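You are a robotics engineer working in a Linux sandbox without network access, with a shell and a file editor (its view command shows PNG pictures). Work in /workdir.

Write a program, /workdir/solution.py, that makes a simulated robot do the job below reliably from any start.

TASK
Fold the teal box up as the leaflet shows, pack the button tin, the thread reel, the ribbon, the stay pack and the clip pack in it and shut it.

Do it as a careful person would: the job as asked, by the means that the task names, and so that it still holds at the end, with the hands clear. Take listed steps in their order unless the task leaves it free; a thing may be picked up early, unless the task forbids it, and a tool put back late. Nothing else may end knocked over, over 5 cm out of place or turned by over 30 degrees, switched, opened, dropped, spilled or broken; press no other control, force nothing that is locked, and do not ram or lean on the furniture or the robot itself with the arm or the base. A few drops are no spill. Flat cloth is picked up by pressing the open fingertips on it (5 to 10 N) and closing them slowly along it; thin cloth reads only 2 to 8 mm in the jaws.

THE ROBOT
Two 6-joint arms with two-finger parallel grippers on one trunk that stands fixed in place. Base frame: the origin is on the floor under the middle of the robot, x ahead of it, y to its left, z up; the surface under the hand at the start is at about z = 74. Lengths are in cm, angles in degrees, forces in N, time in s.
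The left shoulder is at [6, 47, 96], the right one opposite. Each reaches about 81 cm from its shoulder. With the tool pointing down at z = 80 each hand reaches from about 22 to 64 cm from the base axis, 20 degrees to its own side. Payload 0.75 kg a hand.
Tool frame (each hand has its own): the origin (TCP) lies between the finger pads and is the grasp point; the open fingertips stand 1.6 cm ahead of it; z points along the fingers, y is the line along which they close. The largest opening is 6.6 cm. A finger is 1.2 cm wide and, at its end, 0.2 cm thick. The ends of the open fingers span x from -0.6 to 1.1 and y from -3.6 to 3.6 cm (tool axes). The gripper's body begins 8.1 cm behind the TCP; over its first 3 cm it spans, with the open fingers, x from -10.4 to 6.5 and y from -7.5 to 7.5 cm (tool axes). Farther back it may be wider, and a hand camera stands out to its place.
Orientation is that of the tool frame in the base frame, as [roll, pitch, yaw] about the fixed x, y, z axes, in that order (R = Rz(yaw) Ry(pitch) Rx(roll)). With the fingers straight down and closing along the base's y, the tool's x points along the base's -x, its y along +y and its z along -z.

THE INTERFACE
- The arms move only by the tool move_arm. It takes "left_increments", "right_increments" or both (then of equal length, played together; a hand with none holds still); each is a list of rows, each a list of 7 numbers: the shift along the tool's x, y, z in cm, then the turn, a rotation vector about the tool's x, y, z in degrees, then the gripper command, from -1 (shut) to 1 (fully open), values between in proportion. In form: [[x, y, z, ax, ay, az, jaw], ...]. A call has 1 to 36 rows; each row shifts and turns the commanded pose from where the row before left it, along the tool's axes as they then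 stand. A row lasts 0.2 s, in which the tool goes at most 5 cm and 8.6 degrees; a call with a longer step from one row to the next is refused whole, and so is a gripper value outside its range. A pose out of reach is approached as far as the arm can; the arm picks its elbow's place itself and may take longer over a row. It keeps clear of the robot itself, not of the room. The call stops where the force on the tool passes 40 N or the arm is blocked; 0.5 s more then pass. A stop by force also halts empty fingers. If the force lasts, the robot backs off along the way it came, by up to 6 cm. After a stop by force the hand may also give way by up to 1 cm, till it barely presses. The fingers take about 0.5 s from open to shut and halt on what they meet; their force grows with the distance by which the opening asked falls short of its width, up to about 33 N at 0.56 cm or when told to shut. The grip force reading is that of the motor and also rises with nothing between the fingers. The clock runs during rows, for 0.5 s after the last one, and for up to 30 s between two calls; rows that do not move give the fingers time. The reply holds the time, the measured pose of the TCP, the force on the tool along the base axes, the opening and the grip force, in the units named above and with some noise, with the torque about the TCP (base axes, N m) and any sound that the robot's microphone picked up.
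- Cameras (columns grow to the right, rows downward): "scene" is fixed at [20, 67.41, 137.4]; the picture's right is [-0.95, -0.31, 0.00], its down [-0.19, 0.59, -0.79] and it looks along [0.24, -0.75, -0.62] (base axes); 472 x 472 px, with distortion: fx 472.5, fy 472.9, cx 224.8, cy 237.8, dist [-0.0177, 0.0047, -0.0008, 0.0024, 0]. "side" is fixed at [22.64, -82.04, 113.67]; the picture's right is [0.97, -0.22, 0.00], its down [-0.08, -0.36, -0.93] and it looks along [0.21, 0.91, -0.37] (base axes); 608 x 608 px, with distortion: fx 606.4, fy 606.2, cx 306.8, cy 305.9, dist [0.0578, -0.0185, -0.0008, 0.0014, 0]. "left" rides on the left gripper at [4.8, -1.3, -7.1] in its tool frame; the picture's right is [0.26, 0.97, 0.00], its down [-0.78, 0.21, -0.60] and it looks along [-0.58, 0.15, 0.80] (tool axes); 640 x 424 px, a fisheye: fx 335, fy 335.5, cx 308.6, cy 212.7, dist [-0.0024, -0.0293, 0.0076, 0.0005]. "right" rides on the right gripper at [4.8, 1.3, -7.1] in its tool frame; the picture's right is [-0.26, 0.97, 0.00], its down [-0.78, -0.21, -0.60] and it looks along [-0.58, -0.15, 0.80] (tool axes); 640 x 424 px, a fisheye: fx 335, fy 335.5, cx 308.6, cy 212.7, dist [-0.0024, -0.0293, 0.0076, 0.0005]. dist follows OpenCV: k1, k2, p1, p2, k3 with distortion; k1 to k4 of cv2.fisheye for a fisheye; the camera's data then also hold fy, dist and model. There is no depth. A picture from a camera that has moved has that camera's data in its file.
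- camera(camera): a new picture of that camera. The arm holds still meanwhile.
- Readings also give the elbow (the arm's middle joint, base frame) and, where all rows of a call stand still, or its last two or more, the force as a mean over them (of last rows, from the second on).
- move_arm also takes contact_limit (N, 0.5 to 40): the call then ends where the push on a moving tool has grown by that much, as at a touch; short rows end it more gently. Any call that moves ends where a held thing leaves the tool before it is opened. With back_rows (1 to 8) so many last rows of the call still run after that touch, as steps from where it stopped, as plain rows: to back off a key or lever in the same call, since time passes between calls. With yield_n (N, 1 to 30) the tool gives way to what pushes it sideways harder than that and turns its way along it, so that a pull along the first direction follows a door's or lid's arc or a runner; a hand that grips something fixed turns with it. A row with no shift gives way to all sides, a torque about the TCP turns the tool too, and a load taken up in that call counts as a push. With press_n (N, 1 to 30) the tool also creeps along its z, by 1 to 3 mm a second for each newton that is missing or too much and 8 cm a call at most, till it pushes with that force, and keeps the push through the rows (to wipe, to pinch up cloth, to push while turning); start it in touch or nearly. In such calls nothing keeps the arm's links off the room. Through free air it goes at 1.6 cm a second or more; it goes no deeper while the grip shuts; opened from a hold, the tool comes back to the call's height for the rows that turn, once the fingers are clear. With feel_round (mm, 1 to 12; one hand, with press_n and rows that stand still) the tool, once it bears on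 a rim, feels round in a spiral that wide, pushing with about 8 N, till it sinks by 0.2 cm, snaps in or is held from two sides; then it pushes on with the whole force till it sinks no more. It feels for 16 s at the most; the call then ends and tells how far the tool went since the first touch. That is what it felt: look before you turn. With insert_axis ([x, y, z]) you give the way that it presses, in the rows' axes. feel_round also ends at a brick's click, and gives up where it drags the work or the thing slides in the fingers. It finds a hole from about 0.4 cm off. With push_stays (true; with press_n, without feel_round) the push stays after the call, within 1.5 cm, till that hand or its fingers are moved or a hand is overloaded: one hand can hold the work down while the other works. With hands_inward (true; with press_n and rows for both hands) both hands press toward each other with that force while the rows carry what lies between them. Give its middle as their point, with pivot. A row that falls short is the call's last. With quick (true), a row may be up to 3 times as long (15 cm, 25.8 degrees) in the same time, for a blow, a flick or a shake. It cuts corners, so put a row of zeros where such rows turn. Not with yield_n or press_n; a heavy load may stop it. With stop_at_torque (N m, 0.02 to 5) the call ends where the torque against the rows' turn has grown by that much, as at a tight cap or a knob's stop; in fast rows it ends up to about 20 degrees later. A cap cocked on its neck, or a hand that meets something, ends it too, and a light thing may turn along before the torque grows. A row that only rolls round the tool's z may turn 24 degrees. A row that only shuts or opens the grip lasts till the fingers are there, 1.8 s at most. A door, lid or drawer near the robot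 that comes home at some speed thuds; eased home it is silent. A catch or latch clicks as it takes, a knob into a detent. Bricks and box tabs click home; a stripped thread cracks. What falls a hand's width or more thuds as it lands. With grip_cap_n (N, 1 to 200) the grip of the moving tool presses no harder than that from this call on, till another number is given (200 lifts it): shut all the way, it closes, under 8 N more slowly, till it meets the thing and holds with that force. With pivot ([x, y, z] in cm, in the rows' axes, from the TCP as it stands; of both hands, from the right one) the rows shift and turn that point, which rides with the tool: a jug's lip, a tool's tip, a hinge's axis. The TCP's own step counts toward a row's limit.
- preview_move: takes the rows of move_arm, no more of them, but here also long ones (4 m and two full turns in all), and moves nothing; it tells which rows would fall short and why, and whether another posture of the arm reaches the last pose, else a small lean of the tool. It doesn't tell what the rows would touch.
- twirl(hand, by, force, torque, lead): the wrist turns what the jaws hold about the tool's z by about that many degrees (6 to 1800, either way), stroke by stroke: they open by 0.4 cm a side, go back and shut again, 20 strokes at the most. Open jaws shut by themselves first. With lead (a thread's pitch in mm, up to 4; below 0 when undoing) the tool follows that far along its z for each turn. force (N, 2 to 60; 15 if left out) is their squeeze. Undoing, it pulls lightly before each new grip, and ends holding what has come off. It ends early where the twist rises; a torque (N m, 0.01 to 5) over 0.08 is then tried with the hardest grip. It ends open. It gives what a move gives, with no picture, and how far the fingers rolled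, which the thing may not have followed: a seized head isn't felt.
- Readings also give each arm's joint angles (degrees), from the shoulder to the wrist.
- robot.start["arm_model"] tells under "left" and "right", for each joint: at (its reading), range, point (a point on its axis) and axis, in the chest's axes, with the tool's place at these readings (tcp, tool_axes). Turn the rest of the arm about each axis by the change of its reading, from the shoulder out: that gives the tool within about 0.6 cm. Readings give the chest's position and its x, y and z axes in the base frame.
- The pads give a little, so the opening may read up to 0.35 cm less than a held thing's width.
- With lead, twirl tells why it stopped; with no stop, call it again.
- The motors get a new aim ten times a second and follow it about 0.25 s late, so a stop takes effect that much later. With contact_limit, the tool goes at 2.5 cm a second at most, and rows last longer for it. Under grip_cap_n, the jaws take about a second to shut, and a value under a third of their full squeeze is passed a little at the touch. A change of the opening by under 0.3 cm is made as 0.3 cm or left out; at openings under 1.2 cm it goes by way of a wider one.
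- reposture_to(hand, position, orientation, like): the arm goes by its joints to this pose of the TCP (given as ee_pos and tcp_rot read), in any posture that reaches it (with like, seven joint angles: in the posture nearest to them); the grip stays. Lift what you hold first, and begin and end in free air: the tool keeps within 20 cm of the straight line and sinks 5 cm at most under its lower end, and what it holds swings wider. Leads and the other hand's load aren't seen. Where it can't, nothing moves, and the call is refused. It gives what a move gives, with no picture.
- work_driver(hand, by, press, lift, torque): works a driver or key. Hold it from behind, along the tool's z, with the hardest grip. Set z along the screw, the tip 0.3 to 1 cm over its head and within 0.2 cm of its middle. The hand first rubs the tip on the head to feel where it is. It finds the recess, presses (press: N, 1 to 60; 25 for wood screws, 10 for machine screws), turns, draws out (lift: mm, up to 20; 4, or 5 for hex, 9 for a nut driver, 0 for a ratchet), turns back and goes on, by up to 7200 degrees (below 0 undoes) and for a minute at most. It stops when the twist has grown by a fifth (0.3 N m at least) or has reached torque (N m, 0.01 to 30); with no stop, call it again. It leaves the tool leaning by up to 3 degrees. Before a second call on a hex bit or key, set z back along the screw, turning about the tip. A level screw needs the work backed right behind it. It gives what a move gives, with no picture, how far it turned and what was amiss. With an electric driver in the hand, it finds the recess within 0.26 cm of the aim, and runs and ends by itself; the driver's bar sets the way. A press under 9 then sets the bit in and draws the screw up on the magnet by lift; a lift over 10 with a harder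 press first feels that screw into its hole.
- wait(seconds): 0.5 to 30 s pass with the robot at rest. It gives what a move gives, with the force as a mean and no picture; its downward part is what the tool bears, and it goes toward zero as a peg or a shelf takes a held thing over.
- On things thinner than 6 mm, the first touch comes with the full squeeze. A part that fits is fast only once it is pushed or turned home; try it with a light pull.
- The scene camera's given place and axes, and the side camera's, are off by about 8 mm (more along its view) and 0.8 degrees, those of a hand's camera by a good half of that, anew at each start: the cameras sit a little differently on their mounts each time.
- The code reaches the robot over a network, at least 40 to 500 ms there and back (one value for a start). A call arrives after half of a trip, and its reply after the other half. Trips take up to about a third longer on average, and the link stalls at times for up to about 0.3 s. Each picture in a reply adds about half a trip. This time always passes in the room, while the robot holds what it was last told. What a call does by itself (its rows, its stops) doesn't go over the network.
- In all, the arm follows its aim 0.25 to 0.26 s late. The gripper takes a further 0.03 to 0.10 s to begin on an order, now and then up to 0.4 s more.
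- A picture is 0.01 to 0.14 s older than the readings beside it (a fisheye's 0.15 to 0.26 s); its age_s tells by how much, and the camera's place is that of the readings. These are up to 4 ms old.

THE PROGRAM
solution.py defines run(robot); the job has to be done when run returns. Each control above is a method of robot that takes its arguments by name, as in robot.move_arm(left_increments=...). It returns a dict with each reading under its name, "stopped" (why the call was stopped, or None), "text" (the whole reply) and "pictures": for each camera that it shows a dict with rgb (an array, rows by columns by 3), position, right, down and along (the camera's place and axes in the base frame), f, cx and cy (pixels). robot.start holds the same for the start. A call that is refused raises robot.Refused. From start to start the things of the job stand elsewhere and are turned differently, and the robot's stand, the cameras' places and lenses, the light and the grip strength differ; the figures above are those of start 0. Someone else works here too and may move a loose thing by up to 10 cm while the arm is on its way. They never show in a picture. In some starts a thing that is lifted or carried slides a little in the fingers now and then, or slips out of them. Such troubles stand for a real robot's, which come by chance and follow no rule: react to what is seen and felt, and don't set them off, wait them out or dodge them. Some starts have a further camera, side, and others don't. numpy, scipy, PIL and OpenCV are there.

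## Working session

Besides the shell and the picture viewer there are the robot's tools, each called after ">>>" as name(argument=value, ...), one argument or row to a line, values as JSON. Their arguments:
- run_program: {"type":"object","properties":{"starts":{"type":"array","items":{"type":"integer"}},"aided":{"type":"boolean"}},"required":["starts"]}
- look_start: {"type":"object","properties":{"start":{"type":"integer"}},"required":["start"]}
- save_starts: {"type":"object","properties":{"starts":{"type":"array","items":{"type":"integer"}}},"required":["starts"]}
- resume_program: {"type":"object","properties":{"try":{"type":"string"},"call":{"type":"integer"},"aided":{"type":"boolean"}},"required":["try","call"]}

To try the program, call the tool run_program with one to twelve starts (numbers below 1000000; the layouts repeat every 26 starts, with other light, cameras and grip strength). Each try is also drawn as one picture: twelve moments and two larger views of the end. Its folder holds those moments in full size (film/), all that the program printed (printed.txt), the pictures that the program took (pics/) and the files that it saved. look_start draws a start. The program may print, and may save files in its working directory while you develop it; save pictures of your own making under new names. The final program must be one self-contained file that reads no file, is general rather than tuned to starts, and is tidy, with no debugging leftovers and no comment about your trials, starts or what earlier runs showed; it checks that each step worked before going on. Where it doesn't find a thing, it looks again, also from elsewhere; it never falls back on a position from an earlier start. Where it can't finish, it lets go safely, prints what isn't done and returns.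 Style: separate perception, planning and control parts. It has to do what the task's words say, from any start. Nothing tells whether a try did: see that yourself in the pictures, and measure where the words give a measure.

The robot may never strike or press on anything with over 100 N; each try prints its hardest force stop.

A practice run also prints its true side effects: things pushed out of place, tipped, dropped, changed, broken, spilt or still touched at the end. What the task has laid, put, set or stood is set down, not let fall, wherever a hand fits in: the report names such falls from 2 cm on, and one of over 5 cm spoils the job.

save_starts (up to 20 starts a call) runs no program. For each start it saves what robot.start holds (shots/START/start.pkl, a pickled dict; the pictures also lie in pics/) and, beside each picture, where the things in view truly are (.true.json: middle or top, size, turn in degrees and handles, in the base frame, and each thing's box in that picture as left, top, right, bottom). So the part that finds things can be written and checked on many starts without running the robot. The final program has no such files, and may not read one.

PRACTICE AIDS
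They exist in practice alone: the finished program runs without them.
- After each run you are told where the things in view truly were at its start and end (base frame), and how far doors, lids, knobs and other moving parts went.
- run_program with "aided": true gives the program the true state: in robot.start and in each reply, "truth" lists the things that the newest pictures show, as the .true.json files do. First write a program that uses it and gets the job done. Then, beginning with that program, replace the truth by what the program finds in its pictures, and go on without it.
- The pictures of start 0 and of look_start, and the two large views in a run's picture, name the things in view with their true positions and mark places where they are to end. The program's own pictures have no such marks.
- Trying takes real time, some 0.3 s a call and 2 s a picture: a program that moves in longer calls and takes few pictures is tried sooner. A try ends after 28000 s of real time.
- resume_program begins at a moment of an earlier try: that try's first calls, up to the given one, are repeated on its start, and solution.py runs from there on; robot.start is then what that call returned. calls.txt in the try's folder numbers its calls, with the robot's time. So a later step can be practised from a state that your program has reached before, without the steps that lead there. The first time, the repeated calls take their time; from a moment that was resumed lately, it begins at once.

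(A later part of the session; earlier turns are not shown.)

View /workdir/v/m1.png

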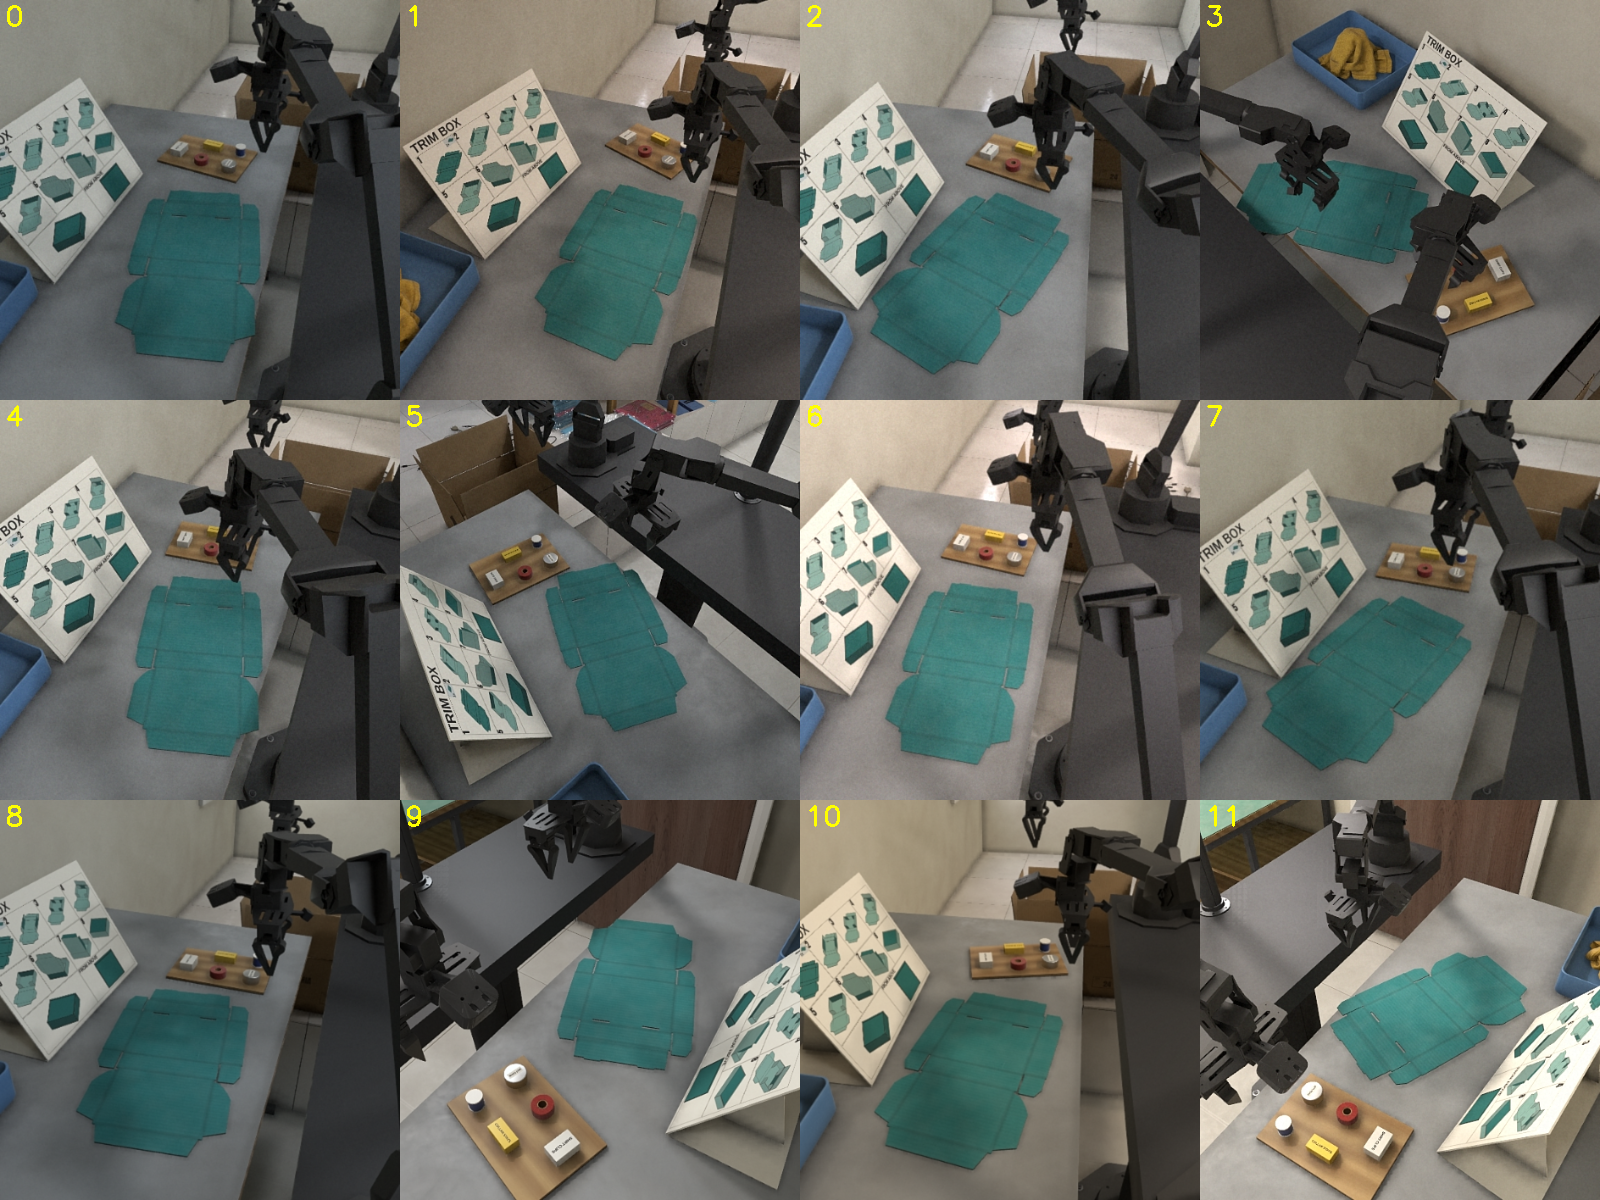

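View /workdir/v/m2.png

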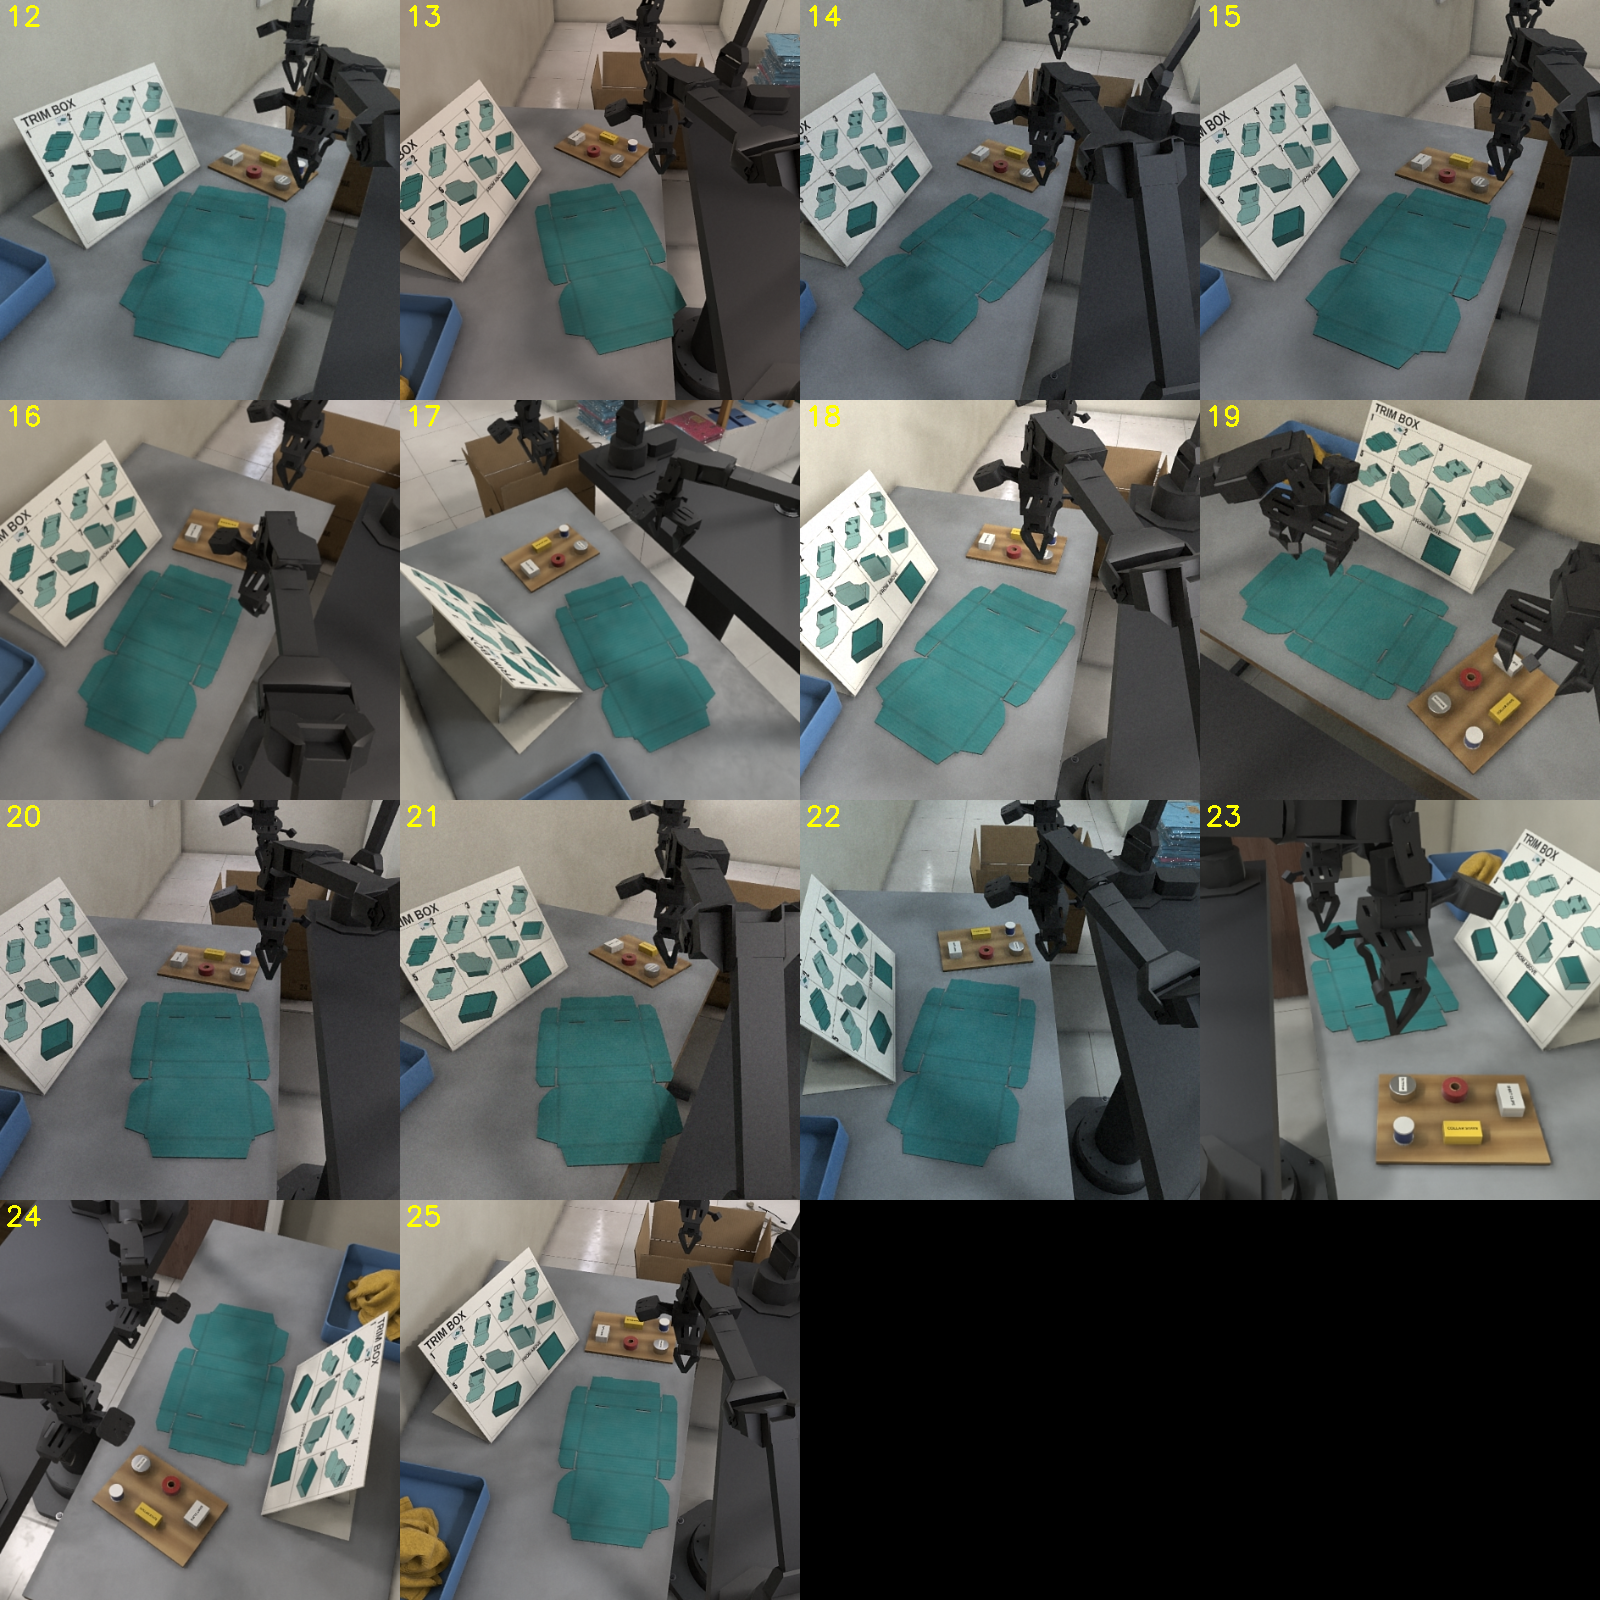

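```bash
cd /workdir; python3 - <<'EOF'
import json,pickle,numpy as np
acc={}
for s in range(26):
    th={}
    for c in ['scene','left','right','side']:
        try:d=json.load(open(f'/workdir/shots/{s}/pics/000_{c}.true.json'))
        except: continue
        for t in d['things']: th[t['name']]=t
    b=th['teal box']
    # refine yaw from pivots
    a=np.radians(b['yaw']); 
    p1=np.array(th['teal box back wall']['centre']);p0=np.array(th['teal box wall top']['centre'])
    d=p1-p0; a=np.arctan2(d[1],d[0])-np.pi/2
    R=np.array([[np.cos(a),-np.sin(a),0],[np.sin(a),np.cos(a),0],[0,0,1]])
    c=np.array(b['centre']); c[2]=74
    for n,t in th.items():
        if n.startswith('teal box'):
            for k in ('centre','pivot','top'):
                if k in t: acc.setdefault((n,k),[]).append(R.T@(np.array(t[k])-c))
            if 'handles' in t: acc.setdefault((n,'handle'),[]).append(R.T@(np.array(t['handles'][0])-c))
            if 'axis' in t: acc.setdefault((n,'axis'),[]).append(R.T@(np.array(t['axis'])))
            if 'shut_open' in t: acc.setdefault((n,'so'),[]).append(np.array(t['shut_open']+[0]))
    if 'trim board' in th:
        tb=th['trim board'];a=np.radians(tb['yaw']);R=np.array([[np.cos(a),-np.sin(a),0],[np.sin(a),np.cos(a),0],[0,0,1]])
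        for n in ['button tin','thread reel','ribbon','stay pack','clip pack']:
            t=th[n]
            acc.setdefault((n,'inboard'),[]).append(R.T@(np.array(t['centre'])-tb['centre']))
            acc.setdefault((n,'size'),[]).append(np.array(t['size']))
            acc.setdefault((n,'yaw'),[]).append(np.array([(t['yaw']-tb['yaw'])%360,0,0]))
np.set_printoptions(precision=2,suppress=True)
for k,v in sorted(acc.items()):
    v=np.array(v);print(k,v.mean(0),v.std(0),len(v))
EOF
```

```text
('button tin', 'inboard') [-4.2  -8.52  1.5 ] [0.07 0.05 0.  ] 21
('button tin', 'size') [4.3 4.3 2.2] [0. 0. 0.] 21
('button tin', 'yaw') [0. 0. 0.] [0. 0. 0.] 21
('clip pack', 'inboard') [-2.02  8.5   1.5 ] [0.05 0.03 0.  ] 21
('clip pack', 'size') [5.  3.4 2.2] [0. 0. 0.] 21
('clip pack', 'yaw') [0. 0. 0.] [0. 0. 0.] 21
('ribbon', 'inboard') [-4.2  -0.01  1.3 ] [0.04 0.04 0.  ] 21
('ribbon', 'size') [4.2 4.2 1.8] [0. 0. 0.] 21
('ribbon', 'yaw') [0. 0. 0.] [0. 0. 0.] 21
('stay pack', 'inboard') [4.2 0.2 1.4] [0.04 0.06 0.  ] 21
('stay pack', 'size') [5.5 2.8 2. ] [0. 0. 0.] 21
('stay pack', 'yaw') [90.  0.  0.] [0. 0. 0.] 21
('teal box', 'centre') [0.  0.  0.1] [0. 0. 0.] 26
('teal box back wall', 'axis') [1. 0. 0.] [0. 0. 0.] 26
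('teal box back wall', 'centre') [-0.    9.92  0.1 ] [0.03 0.05 0.  ] 26
('teal box back wall', 'pivot') [-0.01  7.66  0.1 ] [0.04 0.04 0.  ] 26
('teal box back wall', 'so') [90.  0.  0.] [0. 0. 0.] 26
('teal box front wall', 'axis') [-1. -0.  0.] [0. 0. 0.] 26
('teal box front wall', 'centre') [ 0.01 -9.92  0.1 ] [0.05 0.03 0.  ] 26
('teal box front wall', 'pivot') [-0.   -7.66  0.1 ] [0.05 0.04 0.  ] 26
('teal box front wall', 'so') [90.  0.  0.] [0. 0. 0.] 26
('teal box inner wall', 'axis') [-1. -0.  0.] [0. 0. 0.] 22
('teal box inner wall', 'centre') [ -0.01 -15.06   0.1 ] [0.04 0.05 0.  ] 22
('teal box inner wall', 'handle') [  0.   -16.47   0.1 ] [0.06 0.05 0.  ] 22
('teal box inner wall', 'pivot') [ -0.01 -12.83   0.1 ] [0.04 0.04 0.  ] 22
('teal box inner wall', 'so') [90.  0.  0.] [0. 0. 0.] 22
('teal box inside', 'top') [-0.01  0.18  0.3 ] [0.05 0.04 0.  ] 26
('teal box left back ear', 'axis') [1. 0. 0.] [0. 0. 0.] 26
('teal box left back ear', 'centre') [-11.9    9.87   0.1 ] [0.04 0.04 0.  ] 26
('teal box left back ear', 'handle') [-10.97  11.77   0.1 ] [0.04 0.04 0.  ] 26
('teal box left back ear', 'pivot') [-11.98   7.32   0.1 ] [0.03 0.04 0.  ] 26
('teal box left back ear', 'so') [90.  0.  0.] [0. 0. 0.] 26
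('teal box left front ear', 'axis') [-1. -0.  0.] [0. 0. 0.] 26
('teal box left front ear', 'centre') [-11.9  -10.18   0.1 ] [0.06 0.04 0.  ] 26
('teal box left front ear', 'handle') [-10.99 -12.4    0.1 ] [0.05 0.04 0.  ] 26
('teal box left front ear', 'pivot') [-11.97  -7.32   0.1 ] [0.04 0.05 0.  ] 26
('teal box left front ear', 'so') [90.  0.  0.] [0. 0. 0.] 26
('teal box left lid wing', 'axis') [-0.  1.  0.] [0. 0. 0.] 19
('teal box left lid wing', 'centre') [-10.92  19.6    0.1 ] [0.05 0.06 0.  ] 19
('teal box left lid wing', 'handle') [-12.1   20.63   0.1 ] [0.05 0.05 0.  ] 19
('teal box left lid wing', 'pivot') [-9.2  19.33  0.1 ] [0.04 0.04 0.  ] 19
('teal box left lid wing', 'so') [90.  0.  0.] [0. 0. 0.] 19
('teal box left side', 'axis') [-0.  1.  0.] [0. 0. 0.] 26
('teal box left side', 'centre') [-11.93   0.     0.1 ] [0.04 0.04 0.  ] 26
('teal box left side', 'pivot') [-9.65 -0.    0.1 ] [0.05 0.04 0.  ] 26
('teal box left side', 'so') [90.  0.  0.] [0. 0. 0.] 26
('teal box lid', 'axis') [1. 0. 0.] [0. 0. 0.] 6
('teal box lid', 'centre') [ 0.01 19.33  0.1 ] [0.04 0.04 0.  ] 6
('teal box lid', 'pivot') [ 0.   12.15  0.1 ] [0.04 0.03 0.  ] 6
('teal box lid', 'so') [90.  0.  0.] [0. 0. 0.] 6
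('teal box right front ear', 'axis') [-1.  0.  0.] [0. 0. 0.] 5
('teal box right front ear', 'centre') [ 11.93 -10.16   0.1 ] [0.04 0.05 0.  ] 5
('teal box right front ear', 'handle') [ 11.5  -12.39   0.1 ] [0.05 0.04 0.  ] 5
('teal box right front ear', 'pivot') [11.98 -7.3   0.1 ] [0.04 0.04 0.  ] 5
('teal box right front ear', 'so') [90.  0.  0.] [0. 0. 0.] 5
('teal box right side', 'axis') [-0. -1.  0.] [0. 0. 0.] 5
('teal box right side', 'centre') [11.91 -0.02  0.1 ] [0.04 0.04 0.  ] 5
('teal box right side', 'pivot') [ 9.65 -0.03  0.1 ] [0.05 0.04 0.  ] 5
('teal box right side', 'so') [90.  0.  0.] [0. 0. 0.] 5
('teal box wall top', 'axis') [-1. -0.  0.] [0. 0. 0.] 26
('teal box wall top', 'centre') [ -0.   -12.51   0.1 ] [0.03 0.04 0.  ] 26
('teal box wall top', 'pivot') [ -0.01 -12.17   0.1 ] [0.04 0.04 0.  ] 26
('teal box wall top', 'so') [90.  0.  0.] [0. 0. 0.] 26
('thread reel', 'inboard') [ 4.41 -8.49  1.9 ] [0.06 0.05 0.  ] 21
('thread reel', 'size') [3. 3. 3.] [0. 0. 0.] 21
('thread reel', 'yaw') [0. 0. 0.] [0. 0. 0.] 21
```

```bash
cd /workdir; pip list 2>/dev/null | head -30; which gcc g++ cc; mkdir -p src exp; cat > src/a_geom.py <<'EOF'
import numpy as np
import cv2
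from scipy.spatial.transform import Rotation
from scipy.optimize import least_squares


def unit(v):
    v = np.asarray(v, float)
    return v / np.linalg.norm(v)


def rot(vec_deg):
    return Rotation.from_rotvec(np.asarray(vec_deg, float), degrees=True).as_matrix()


def rotvec(R):
    return Rotation.from_matrix(R).as_rotvec(degrees=True)


def pose(R=None, p=(0, 0, 0)):
    T = np.eye(4)
    if R is not None:
        T[:3, :3] = R
    T[:3, 3] = p
    return T


def inv(T):
    return pose(T[:3, :3].T, -T[:3, :3].T @ T[:3, 3])


def apply(T, pts):
    return np.asarray(pts, float) @ T[:3, :3].T + T[:3, 3]


class View:
    """One picture with its camera model; T is the camera's pose."""

    def __init__(self, pic):
        self.rgb = np.asarray(pic["rgb"])
        axes = np.array([pic["right"], pic["down"], pic["along"]], float).T
        self.T = pose(Rotation.from_matrix(axes).as_matrix(), pic["position"])
        self.f = np.array([pic["f"], pic.get("fy", pic["f"])], float)
        self.c = np.array([pic["cx"], pic["cy"]], float)
        self.dist = np.array(pic.get("dist", np.zeros(5)), float)
        self.fisheye = pic.get("model") == "fisheye"

    def project(self, pts, T=None):
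        q = apply(inv(self.T if T is None else T), pts)
        x, y, z = q[..., 0], q[..., 1], q[..., 2]
        k = self.dist
        if self.fisheye:
            r = np.hypot(x, y) + 1e-9
            t = np.minimum(np.arctan2(r, z), 1.5)
            t2 = t * t
            s = t * (1 + t2 * (k[0] + t2 * (k[1] + t2 * (k[2] + t2 * k[3])))) / r
            u, v = x * s, y * s
        else:
            z = np.maximum(z, 1e-3)
            x, y = np.clip(x / z, -1.5, 1.5), np.clip(y / z, -1.5, 1.5)
            r2 = x * x + y * y
            s = 1 + r2 * (k[0] + r2 * (k[1] + r2 * k[4]))
            u = x * s + 2 * k[2] * x * y + k[3] * (r2 + 2 * x * x)
            v = y * s + k[2] * (r2 + 2 * y * y) + 2 * k[3] * x * y
        return np.stack([u, v], -1) * self.f + self.c

    def rays(self, px, T=None):
        px = np.asarray(px, float).reshape(-1, 1, 2)
        K = np.array([[self.f[0], 0, self.c[0]], [0, self.f[1], self.c[1]], [0, 0, 1]])
        if self.fisheye:
            n = cv2.fisheye.undistortPoints(px, K, self.dist[:4])
        else:
            n = cv2.undistortPoints(px, K, self.dist)
        d = np.c_[n.reshape(-1, 2), np.ones(len(px))]
        d /= np.linalg.norm(d, axis=1, keepdims=True)
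        return d @ (self.T if T is None else T)[:3, :3].T

    def on_plane(self, px, z, T=None):
        T = self.T if T is None else T
        d = self.rays(px, T)
        return T[:3, 3] + d * ((z - T[2, 3]) / d[:, 2:3])
EOF
cat > src/dev_ctl.py <<'EOF'


def tcp_of(r, side):
    return pose(Rotation.from_euler('xyz', r[side + '_tcp_rot'], degrees=True).as_matrix(), r[side + '_ee_pos'])


def rows_between(A, B, jaw, step=3.0, turn=7.0, n=None):
    d = np.linalg.norm(B[:3, 3] - A[:3, 3])
    rv = rotvec(A[:3, :3].T @ B[:3, :3])
    n = n or max(1, int(np.ceil(max(d / step, np.linalg.norm(rv) / turn))))
    rows = []
    for i in range(n):
        R = A[:3, :3] @ rot(rv * i / n)
        rows.append([float(v) for v in (*(R.T @ (B[:3, 3] - A[:3, 3]) / n), *(rv / n), jaw)])
    return rows


def aim(z, x_hint):
    z = unit(z)
    x = unit(np.asarray(x_hint, float) - z * np.dot(z, x_hint))
    return np.array([x, np.cross(z, x), z]).T
EOF
cat > exp/e1.py <<'EOF'
def run(robot):
    np.set_printoptions(precision=2, suppress=True)
    r = robot.start
    def show(tag, r):
        print(tag, r['t'], r['left_ee_pos'], r['left_tcp_rot'], r['left_ft_force'], r['left_width'], r['stopped'], list(r.get('pictures', {})))
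    show('start', r)
    for i in range(3):
        r = robot.move_arm(left_increments=[[0,0,0,0,0,0,1]])
        show('zero', r)
    print(r['text']); print(list(r.keys()))
    for d in ([0,0,1],[0,0,1],[0,0,1],[0,0,-1],[0,0,-1],[0,0,-1],[-1,0,0],[-1,0,0],[-1,0,0],[1,0,0],[1,0,0],[1,0,0],[0,1,0],[0,1,0],[0,-1,0],[0,-1,0]):
        r = robot.move_arm(left_increments=[d+[0,0,0,1]])
        show(str(d), r)
    for i in range(6):
        r = robot.move_arm(left_increments=[[0,0,0.2,0,0,0,1]])
        show('z.2', r)
    # leaflet
    A = tcp_of(r,'left')
    cam = np.array([-0.58,0.15,0.8])
    for P,zd in (([48,6,101],[0.5,0,-0.85]),([55,4,103],[0.45,-0.1,-0.85])):
        B = pose(aim(zd,[-1,0,0]),P)
        print(robot.preview_move(left_increments=rows_between(A,B,1))['text'])
        r = robot.move_arm(left_increments=rows_between(A,B,1)); show('leaf', r)
        A = tcp_of(r,'left')
        r = robot.camera(camera='left'); print(r['text'], list(r.keys()))
EOF
cat > mk.sh <<'EOF'
#!/bin/bash
cat "$@" > /workdir/solution.py && python3 -m py_compile /workdir/solution.py
EOF
chmod +x mk.sh; ./mk.sh src/a_geom.py src/dev_ctl.py exp/e1.py
```

```text
which: no gcc in (/usr/local/sbin:/usr/local/bin:/usr/sbin:/usr/bin:/sbin:/bin)
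which: no g++ in (/usr/local/sbin:/usr/local/bin:/usr/sbin:/usr/bin:/sbin:/bin)
which: no cc in (/usr/local/sbin:/usr/local/bin:/usr/sbin:/usr/bin:/sbin:/bin)
```

>>> run_program(
  starts=[0],
  aided=true,
)

```text
start 0: the program ran to its end; ended at 32 s after 31 calls; force stops 0; side effects: none; picture: runs/003_start0/film.png
truly, at the start (base frame, cm): teal box middle [41.4, 3.2, 74.1], turned 11.0 degrees; button tin middle [41.2, -25.0, 75.9], turned -100.0 degrees; teal box inside top [41.4, 3.4, 74.3], turned 11.0 degrees; thread reel middle [39.7, -33.4, 76.3], turned -100.0 degrees; ribbon middle [49.6, -26.4, 75.7], turned -100.0 degrees; stay pack middle [48.4, -34.7, 75.8], turned -10.0 degrees; clip pack middle [57.6, -30.0, 75.9], turned -100.0 degrees; teal box left side middle [29.7, 0.9, 74.1], turned to 0.0 degrees (shut 90.0, open 0.0); teal box left front ear middle [31.7, -9.1, 74.1], turned to -0.0 degrees (shut 90.0, open 0.0); teal box left back ear middle [27.8, 10.6, 74.1], turned to 0.0 degrees (shut 90.0, open 0.0); teal box front wall middle [43.3, -6.5, 74.1], turned to -0.0 degrees (shut 90.0, open 0.0); teal box wall top middle [43.8, -9.0, 74.1], turned to -0.0 degrees (shut 90.0, open 0.0); teal box back wall middle [39.4, 13.0, 74.1], turned to -0.0 degrees (shut 90.0, open 0.0); teal box inner wall middle [44.3, -11.5, 74.1], turned to 0.0 degrees (shut 90.0, open 0.0); teal box left lid wing middle [26.8, 20.3, 74.1], turned to 0.0 degrees (shut 90.0, open 0.0); trim board middle [48.9, -30.5, 74.4], turned -100.0 degrees
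truly, at the end (base frame, cm): teal box middle [41.4, 3.2, 74.1], turned 11.0 degrees; button tin middle [41.2, -25.0, 75.9], turned -100.0 degrees; teal box inside top [41.4, 3.4, 74.3], turned 11.0 degrees; thread reel middle [39.7, -33.4, 76.3], turned -100.0 degrees; ribbon middle [49.6, -26.4, 75.7], turned -100.0 degrees; stay pack middle [48.4, -34.7, 75.8], turned -10.0 degrees; clip pack middle [57.6, -30.0, 75.9], turned -100.0 degrees; teal box right side middle [53.1, 5.6, 74.1], turned to 0.0 degrees (shut 90.0, open 0.0); box leaflet middle [74.1, 3.9, 87.3], turned -92.0 degrees; teal box right front ear middle [55.1, -4.4, 74.1], turned to -0.0 degrees (shut 90.0, open 0.0); teal box right back ear middle [51.1, 15.2, 74.1], turned to 0.0 degrees (shut 90.0, open 0.0); teal box front wall middle [43.3, -6.5, 74.1], turned to -0.0 degrees (shut 90.0, open 0.0); teal box back wall middle [39.4, 13.0, 74.1], turned to -0.0 degrees (shut 90.0, open 0.0); teal box wall top middle [43.8, -9.0, 74.1], turned to -0.0 degrees (shut 90.0, open 0.0); teal box inner wall middle [44.3, -11.5, 74.1], turned to 0.0 degrees (shut 90.0, open 0.0); trim board middle [48.9, -30.5, 74.4], turned -100.0 degrees
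truly, parts that move: teal box left side turns from 90 (shut) to 0 (open) degrees: 0 at the start, 0 to 0 on the way, 0 at the end; teal box left front ear turns from 90 (shut) to 0 (open) degrees: -0 at the start, -0 to -0 on the way, -0 at the end; teal box left back ear turns from 90 (shut) to 0 (open) degrees: 0 at the start, 0 to 0 on the way, 0 at the end; teal box front wall turns from 90 (shut) to 0 (open) degrees: -0 at the start, -0 to -0 on the way, -0 at the end; teal box wall top turns from 90 (shut) to 0 (open) degrees: -0 at the start, -0 to -0 on the way, -0 at the end; teal box back wall turns from 90 (shut) to 0 (open) degrees: -0 at the start, -0 to -0 on the way, -0 at the end; teal box inner wall turns from 90 (shut) to 0 (open) degrees: 0 at the start, 0 to 0 on the way, 0 at the end; teal box left lid wing turns from 90 (shut) to 0 (open) degrees: 0 at the start, 0 to 0 on the way, 0 at the end
z of", 'chest position', 'chest axes', 'truth', 'pictures']
[0, 0, 1] 4.1 [28.7, -0.84, 98.36] [178.3, -0.9, 179.6] [9.0, -20.1, 4.0] 6.6 None []
[0, 0, 1] 5.1 [28.69, -0.86, 97.23] [178.2, -1.0, 179.6] [10.6, -22.1, 3.2] 6.6 None []
[0, 0, 1] 6.2 [28.64, -0.77, 96.3] [178.2, -1.0, 179.6] [11.1, -20.5, 2.1] 6.6 None []
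[0, 0, -1] 7.2 [28.63, -0.69, 97.21] [178.1, -1.0, 179.6] [-0.8, 0.7, -4.7] 6.6 None []
[0, 0, -1] 8.2 [28.68, -0.71, 98.79] [178.6, -0.7, 179.6] [-4.0, 8.4, -4.6] 6.6 None []
[0, 0, -1] 9.3 [28.68, -0.73, 100.34] [179.2, -0.4, 179.6] [-7.4, 14.7, -5.9] 6.6 None []
[-1, 0, 0] 10.3 [29.59, -0.71, 100.43] [179.3, -0.3, 179.7] [-8.7, 17.5, -6.8] 6.6 None []
[-1, 0, 0] 11.3 [30.65, -0.73, 100.43] [179.4, -0.3, 179.7] [-8.9, 17.7, -5.7] 6.6 None []
[-1, 0, 0] 12.3 [31.68, -0.74, 100.46] [179.3, -0.4, 179.7] [-9.2, 18.0, -6.9] 6.6 None []
[1, 0, 0] 13.4 [30.92, -0.98, 99.04] [178.0, -1.1, 179.5] [12.1, -24.0, 4.5] 6.6 None []
[1, 0, 0] 14.4 [29.97, -0.9, 99.15] [178.1, -1.0, 179.5] [11.8, -23.7, 4.6] 6.6 None []
[1, 0, 0] 15.6 [28.84, -0.91, 99.21] [178.1, -0.9, 179.5] [11.1, -22.3, 4.6] 6.6 None []
[0, 1, 0] 16.6 [28.67, -0.02, 99.35] [178.2, -0.9, 179.6] [10.5, -21.4, 5.0] 6.6 None []
[0, 1, 0] 17.6 [28.76, 0.97, 99.34] [178.2, -0.9, 179.7] [9.1, -20.4, 3.7] 6.6 None []
[0, -1, 0] 18.6 [28.84, 0.31, 100.53] [179.4, -0.3, 179.6] [-7.9, 15.8, -5.6] 6.6 None []
[0, -1, 0] 19.7 [28.87, -0.72, 100.4] [179.3, -0.3, 179.5] [-7.7, 16.1, -6.1] 6.6 None []
z.2 20.8 [28.88, -0.75, 100.42] [179.4, -0.3, 179.6] [-2.1, 5.7, 0.5] 6.6 None []
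z.2 21.9 [28.88, -0.81, 100.04] [179.4, -0.3, 179.6] [2.1, -3.5, 3.6] 6.6 None []
z.2 22.9 [28.88, -0.81, 99.7] [179.2, -0.4, 179.6] [3.6, -8.6, 4.2] 6.6 None []
z.2 24.0 [28.89, -0.84, 99.61] [179.2, -0.4, 179.6] [4.4, -7.7, 4.4] 6.6 None []
z.2 25.2 [28.79, -0.84, 98.96] [178.9, -0.5, 179.6] [1.8, -4.1, 0.5] 6.6 None []
z.2 26.2 [28.81, -0.88, 98.96] [179.0, -0.5, 179.6] [3.6, -8.2, 3.4] 6.6 None []
every row is in reach
leaf 28.7 [48.03, 6.12, 99.81] [179.6, 29.1, -179.8] [13.3, -16.7, 2.7] 6.6 None []
taken ['stopped', 'text', 'taken', 'truth', 'pictures']
left hand would fall short: row 3 (row 3: the arm is stretched; short by 2.0 cm and 2.0 degrees; no clear posture reaches the last pose from here; it does with the tool turned by [-26.0, -2.0, -15.0] degrees about the base axes)
leaf 31.1 [53.07, 4.69, 103.84] [-173.6, 29.3, -177.0] [-4.7, 4.4, 0.3] 6.6 None []
taken ['stopped', 'text', 'taken', 'truth', 'pictures']
```

```bash
cd /workdir; ls -R runs/003_start0 | head -40; head -c 2500 runs/003_start0/printed.txt; head -5 runs/003_start0/calls.txt; python3 -c "
import importlib.metadata as m
print([d.name for d in m.distributions()])"
```

```text
runs/003_start0:
calls.txt
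film
film.png
pics
printed.txt
solution.py

runs/003_start0/film:
00_0s.png
01_5s.png
02_5s.png
03_10s.png
04_16s.png
05_16s.png
06_21s.png
07_21s.png
08_26s.png
09_31s.png
10_31s.png
11_32s.png

runs/003_start0/pics:
000_left.json
000_left.png
000_right.json
000_right.png
000_scene.json
000_scene.png
000_side.json
000_side.png
033_left.json
033_left.png
036_left.json
036_left.png
start 0.0 [28.73, -0.85, 100.09] [179.0, -0.5, 179.7] [0.0, -2.0, 0.4] 6.6 None ['scene', 'right', 'left', 'side']
zero 1.0 [28.71, -0.85, 100.09] [179.1, -0.5, 179.7] [-0.3, -1.9, 1.3] 6.6 None []
zero 2.0 [28.71, -0.85, 100.09] [179.1, -0.5, 179.7] [0.8, -2.6, 1.6] 6.6 None []
zero 3.0 [28.71, -0.85, 100.09] [179.1, -0.5, 179.7] [0.5, -2.4, 1.7] 6.6 None []
t: 3.0
left_ee_pos: [28.71, -0.85, 100.09]
left_tcp_rot: [179.1, -0.5, 179.7]
left_ft_force: [0.5, -2.4, 1.7]
left_mean force: [1.17, -2.63, 1.77]
left_torque: [0.22, 0.01, 0.01]
left_width: 6.6
left_gripper_force: 0.0
left_joint angles: [64.6, 39.6, 0.0, 41.3, 0.1, 100.2, 64.2]
left_elbow: [16.19, 25.58, 115.3]
right_ee_pos: [36.05, -37.66, 106.81]
right_tcp_rot: [-179.8, -0.7, -179.9]
right_ft_force: [0.8, 0.0, -0.3]
right_mean force: [0.11, 0.19, 0.05]
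right_torque: [-0.03, 0.11, 0.0]
right_width: 6.6
right_gripper_force: 0.1
right_joint angles: [17.3, -8.0, 0.0, 97.5, 0.0, 91.2, 17.1]
right_elbow: [7.71, -46.49, 126.51]
left joints allow a turn about the tool's z of: [240.0, -110.0]
chest position: [-0.02, -0.0, 96.0]
chest axes: [[1.0, 0.0, 0.0], [0.0, 1.0, 0.0], [0.0, 0.0, 1.0]]
['stopped', 'text', 't', 'left_ee_pos', 'left_tcp_rot', 'left_ft_force', 'left_mean force', 'left_torque', 'left_width', 'left_gripper_force', 'left_joint angles', 'left_elbow', 'right_ee_pos', 'right_tcp_rot', 'right_ft_force', 'right_mean force', 'right_torque', 'right_width', 'right_gripper_force', 'right_joint angles', 'right_elbow', "left joints allow a turn about the tool's z of", 'chest position', 'chest axes', 'truth', 'pictures']
[0, 0, 1] 4.1 [28.7, -0.84, 98.36] [178.3, -0.9, 179.6] [9.0, -20.1, 4.0] 6.6 None []
[0, 0, 1] 5.1 [28.69, -0.86, 97.23] [178.2, -1.0, 179.6] [10.6, -22.1, 3.2] 6.6 None []
[0, 0, 1] 6.2 [28.64, -0.77, 96.3] [178.2, -1.0, 179.6] [11.1, -20.5, 2.1] 6.6 None []
[0, 0, -1] 7.2 [28.63, -0.69, 97.21] [178.1, -1.0, 179.6] [-0.8, 0.7, -4.7] 6.6 None []
[0, 0, -1] 8.2 [28.68, -0.71, 98.79] [178.6, -0.7, 179.6] [-4.0, 8.4, -4.6] 6.6 None []
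[0, 0, -1] 9.3 [28.68, -0.73, 100.34] [179.2, -0.4, 179.6] [-7.4, 14.7, -5.9] 6.6 None []
[-1, 0, 0] 10.3 [29.59, -0.71, 100.43] [179.3, -0.3, 179.7] [-8.7, 17.5, -6.8] 6.6 None []
[-1, 0, 0] 11.3 [30.65, -0.73, 100.43] [179.4, -0.3, 179.7] [-8.9, 17.7, -5.7] 6.6 None []
[-1, 0, 0] 12.3 [31.68, -0.74, 100.46] [179.3, -0.4, 179.7] [-9.2, 18.0, -6.9] 6.6 None []
[1, 0, 0] 13.4 [30.92, -0.98, 99.04] [178.0, -1.1, 179.5] [12.1, -24.0, 4.5] 6.6 None []
[1, 0, 0] 1 1.0 s move_arm
2 2.0 s move_arm
3 3.0 s move_arm
4 4.1 s move_arm
5 5.1 s move_arm
['opencv-python-headless', 'PyOpenGL', 'scipy', 'pillow', 'fsspec', 'numpy', 'absl-py', 'glfw', 'mujoco', 'etils', 'typing_extensions', 'importlib_resources', 'zipp']
```

```bash
cd /workdir; python3 - <<'EOF'
import cv2
im=cv2.imread('runs/003_start0/pics/036_left.png')
im=cv2.rotate(im,cv2.ROTATE_180)
cv2.imwrite('v/a.png',cv2.resize(im,None,fx=2.2,fy=2.2,interpolation=cv2.INTER_CUBIC))
EOF
python3 -c "import mujoco; print(mujoco.__version__)"
```

```text
3.10.0
```

View /workdir/v/a.png

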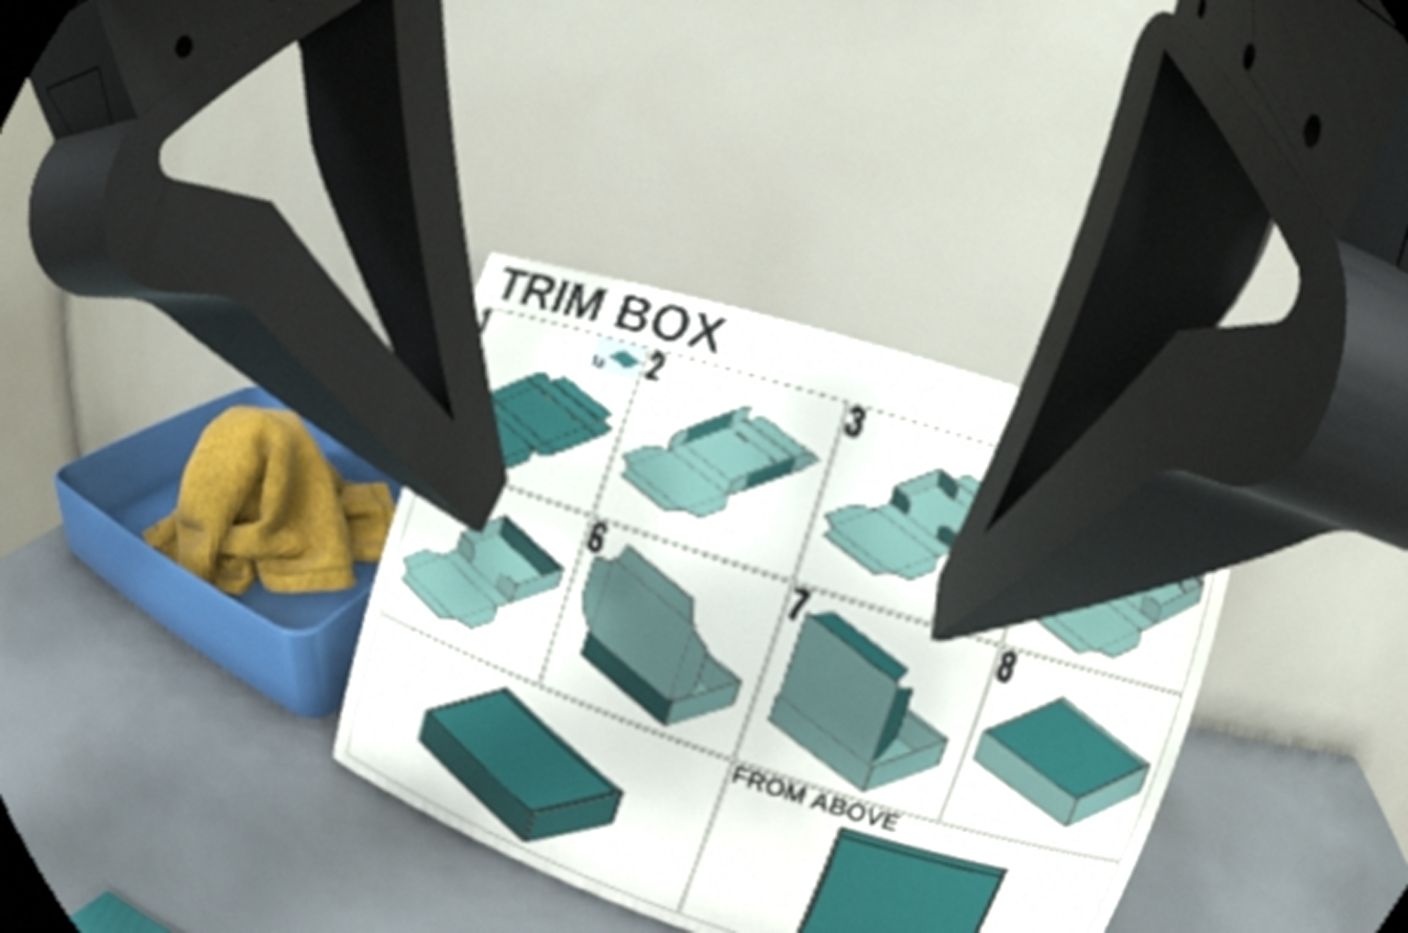

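```bash
cd /workdir; cat > exp/e2.py <<'EOF'
def run(robot):
    np.set_printoptions(precision=2, suppress=True)
    r = robot.start
    cmd = {s: tcp_of(r, s) for s in ('left','right')}
    def go(s, B, jaw=1):
        rows = rows_between(cmd[s], B, jaw)
        r = robot.move_arm(**{s+'_increments': rows}); cmd[s] = B
        print(s, B[:3,3], r[s+'_ee_pos'], r[s+'_tcp_rot'], r[s+'_width'], r['stopped'])
        return r
    # views of the blank
    for P in ([36,2,88],[36,18,88],[32,-5,84]):
        go('left', pose(aim([-0.3,-0.3,-0.9],[-1,0,0]) if False else aim([0,-0.35,-0.9],[-1,0,0]),P))
        robot.camera(camera='left')
    go('left', pose(aim([0,0,-1],[-1,0,0]),[36,4,92]))
    for j in (1,0,-1):
        go('left', cmd['left'], j); robot.wait(seconds=0.5); robot.camera(camera='left')
    # right camera looks at the left hand
    d = unit([0,1,-0.0])
    go('right', pose(aim([0.1,0.65,-0.75],[0,-1,0]),[36,-16,90]))
    robot.camera(camera='right'); robot.camera(camera='side')
    go('left', pose(aim([0,0,-1],[0,1,0]),[36,4,92]),-1)
    robot.camera(camera='right'); robot.camera(camera='side')
    go('left', cmd['left'],1); robot.wait(seconds=0.5)
    robot.camera(camera='right'); robot.camera(camera='side');robot.camera(camera='scene')
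EOF
./mk.sh src/a_geom.py src/dev_ctl.py exp/e2.py
```

```text
(no output)
```

>>> run_program(
  starts=[0],
)

```text
start 0: the program ran to its end; ended at 33 s after 27 calls; force stops 0; side effects: none; picture: runs/004_start0/film.png
truly, at the start (base frame, cm): teal box middle [41.4, 3.2, 74.1], turned 11.0 degrees; button tin middle [41.2, -25.0, 75.9], turned -100.0 degrees; teal box inside top [41.4, 3.4, 74.3], turned 11.0 degrees; thread reel middle [39.7, -33.4, 76.3], turned -100.0 degrees; ribbon middle [49.6, -26.4, 75.7], turned -100.0 degrees; stay pack middle [48.4, -34.7, 75.8], turned -10.0 degrees; clip pack middle [57.6, -30.0, 75.9], turned -100.0 degrees; teal box left side middle [29.7, 0.9, 74.1], turned to 0.0 degrees (shut 90.0, open 0.0); teal box left front ear middle [31.7, -9.1, 74.1], turned to -0.0 degrees (shut 90.0, open 0.0); teal box left back ear middle [27.8, 10.6, 74.1], turned to 0.0 degrees (shut 90.0, open 0.0); teal box front wall middle [43.3, -6.5, 74.1], turned to -0.0 degrees (shut 90.0, open 0.0); teal box wall top middle [43.8, -9.0, 74.1], turned to -0.0 degrees (shut 90.0, open 0.0); teal box back wall middle [39.4, 13.0, 74.1], turned to -0.0 degrees (shut 90.0, open 0.0); teal box inner wall middle [44.3, -11.5, 74.1], turned to 0.0 degrees (shut 90.0, open 0.0); teal box left lid wing middle [26.8, 20.3, 74.1], turned to 0.0 degrees (shut 90.0, open 0.0); trim board middle [48.9, -30.5, 74.4], turned -100.0 degrees
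truly, at the end (base frame, cm): teal box middle [41.4, 3.2, 74.1], turned 11.0 degrees; button tin middle [41.2, -25.0, 75.9], turned -100.0 degrees; teal box inside top [41.4, 3.4, 74.3], turned 11.0 degrees; thread reel middle [39.7, -33.4, 76.3], turned -100.0 degrees; ribbon middle [49.6, -26.4, 75.7], turned -100.0 degrees; stay pack middle [48.4, -34.7, 75.8], turned -10.0 degrees; clip pack middle [57.6, -30.0, 75.9], turned -100.0 degrees; teal box left front ear middle [31.7, -9.1, 74.1], turned to -0.0 degrees (shut 90.0, open 0.0); teal box left side middle [29.7, 0.9, 74.1], turned to 0.0 degrees (shut 90.0, open 0.0); teal box inner wall middle [44.3, -11.5, 74.1], turned to 0.0 degrees (shut 90.0, open 0.0); teal box wall top middle [43.8, -9.0, 74.1], turned to -0.0 degrees (shut 90.0, open 0.0); teal box back wall middle [39.4, 13.0, 74.1], turned to -0.0 degrees (shut 90.0, open 0.0); teal box front wall middle [43.3, -6.5, 74.1], turned to -0.0 degrees (shut 90.0, open 0.0); teal box left back ear middle [27.8, 10.6, 74.1], turned to 0.0 degrees (shut 90.0, open 0.0); teal box right side middle [53.1, 5.6, 74.1], turned to 0.0 degrees (shut 90.0, open 0.0); teal box lid middle [37.6, 22.2, 74.1], turned to 0.0 degrees (shut 90.0, open 0.0)
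truly, parts that move: teal box left side turns from 90 (shut) to 0 (open) degrees: 0 at the start, 0 to 0 on the way, 0 at the end; teal box left front ear turns from 90 (shut) to 0 (open) degrees: -0 at the start, -0 to -0 on the way, -0 at the end; teal box left back ear turns from 90 (shut) to 0 (open) degrees: 0 at the start, 0 to 0 on the way, 0 at the end; teal box front wall turns from 90 (shut) to 0 (open) degrees: -0 at the start, -0 to -0 on the way, -0 at the end; teal box wall top turns from 90 (shut) to 0 (open) degrees: -0 at the start, -0 to -0 on the way, -0 at the end; teal box back wall turns from 90 (shut) to 0 (open) degrees: -0 at the start, -0 to -0 on the way, -0 at the end; teal box inner wall turns from 90 (shut) to 0 (open) degrees: 0 at the start, 0 to 0 on the way, 0 at the end; teal box left lid wing turns from 90 (shut) to 0 (open) degrees: 0 at the start, 0 to 0 on the way, 0 at the end
left [36.  2. 88.] [35.93, 2.15, 87.67] [-159.2, -0.1, 179.9] 6.6 None
left [36. 18. 88.] [35.98, 17.96, 87.61] [-158.6, -0.9, -180.0] 6.6 None
left [32. -5. 84.] [31.84, -4.84, 84.22] [-158.4, -0.1, 179.9] 6.6 None
left [36.  4. 92.] [35.73, 4.21, 90.65] [179.1, -0.8, 180.0] 6.6 None
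left [36.  4. 92.] [35.73, 4.25, 90.67] [179.0, -0.8, 180.0] 6.6 None
left [36.  4. 92.] [35.71, 4.21, 90.9] [179.0, -1.0, 180.0] 3.3 None
left [36.  4. 92.] [35.74, 4.23, 90.9] [178.9, -0.9, 180.0] 0.0 None
right [ 36. -16.  90.] [35.99, -16.25, 90.0] [-169.8, 39.5, -83.4] 6.6 None
left [36.  4. 92.] [35.83, 4.03, 91.13] [-179.3, -0.5, 90.1] 0.0 None
left [36.  4. 92.] [35.86, 4.09, 91.22] [-179.3, -0.8, 90.1] 6.6 None
```

```bash
cd /workdir; cat > mont.py <<'EOF'
#!/usr/bin/env python3
"""mont.py out cols scale files...  (file may be name:x0,y0,x1,y1)"""
import sys,cv2,numpy as np,os
out,cols,W=sys.argv[1],int(sys.argv[2]),int(sys.argv[3])
ims=[]
for f in sys.argv[4:]:
    crop=None
    if ':' in f: f,c=f.split(':'); crop=[int(v) for v in c.split(',')]
    im=cv2.imread(f)
    if crop: im=im[crop[1]:crop[3],crop[0]:crop[2]]
    s=W/im.shape[1]
    im=cv2.resize(im,None,fx=s,fy=s,interpolation=cv2.INTER_CUBIC if s>1 else cv2.INTER_AREA)
    g=float(os.environ.get('G',1))
    if g!=1: im=(255*(im/255.)**g).astype(np.uint8)
    cv2.putText(im,os.path.basename(f)[:-4],(3,14),0,0.5,(0,255,255),1)
    ims.append(im[:,:W])
rows=[]
for i in range(0,len(ims),cols):
    r=ims[i:i+cols];H=max(x.shape[0] for x in r)
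    row=np.zeros((H,W*cols,3),np.uint8)
    for j,x in enumerate(r): row[:x.shape[0],j*W:j*W+x.shape[1]]=x
    rows.append(row)
cv2.imwrite(out,np.vstack(rows))
EOF
chmod +x mont.py; ls runs/004_start0/pics/*.png | tr '\n' ' '; G=0.7 ./mont.py v/a.png 3 520 $(ls runs/004_start0/pics/*.png | tail -n +5 | grep -v -e side -e scene)
```

```text
runs/004_start0/pics/000_left.png runs/004_start0/pics/000_right.png runs/004_start0/pics/000_scene.png runs/004_start0/pics/000_side.png runs/004_start0/pics/002_left.png runs/004_start0/pics/004_left.png runs/004_start0/pics/007_left.png runs/004_start0/pics/011_left.png runs/004_start0/pics/015_left.png runs/004_start0/pics/019_left.png runs/004_start0/pics/021_right.png runs/004_start0/pics/022_side.png runs/004_start0/pics/025_right.png runs/004_start0/pics/026_side.png runs/004_start0/pics/030_right.png runs/004_start0/pics/031_side.png runs/004_start0/pics/032_scene.png 
```

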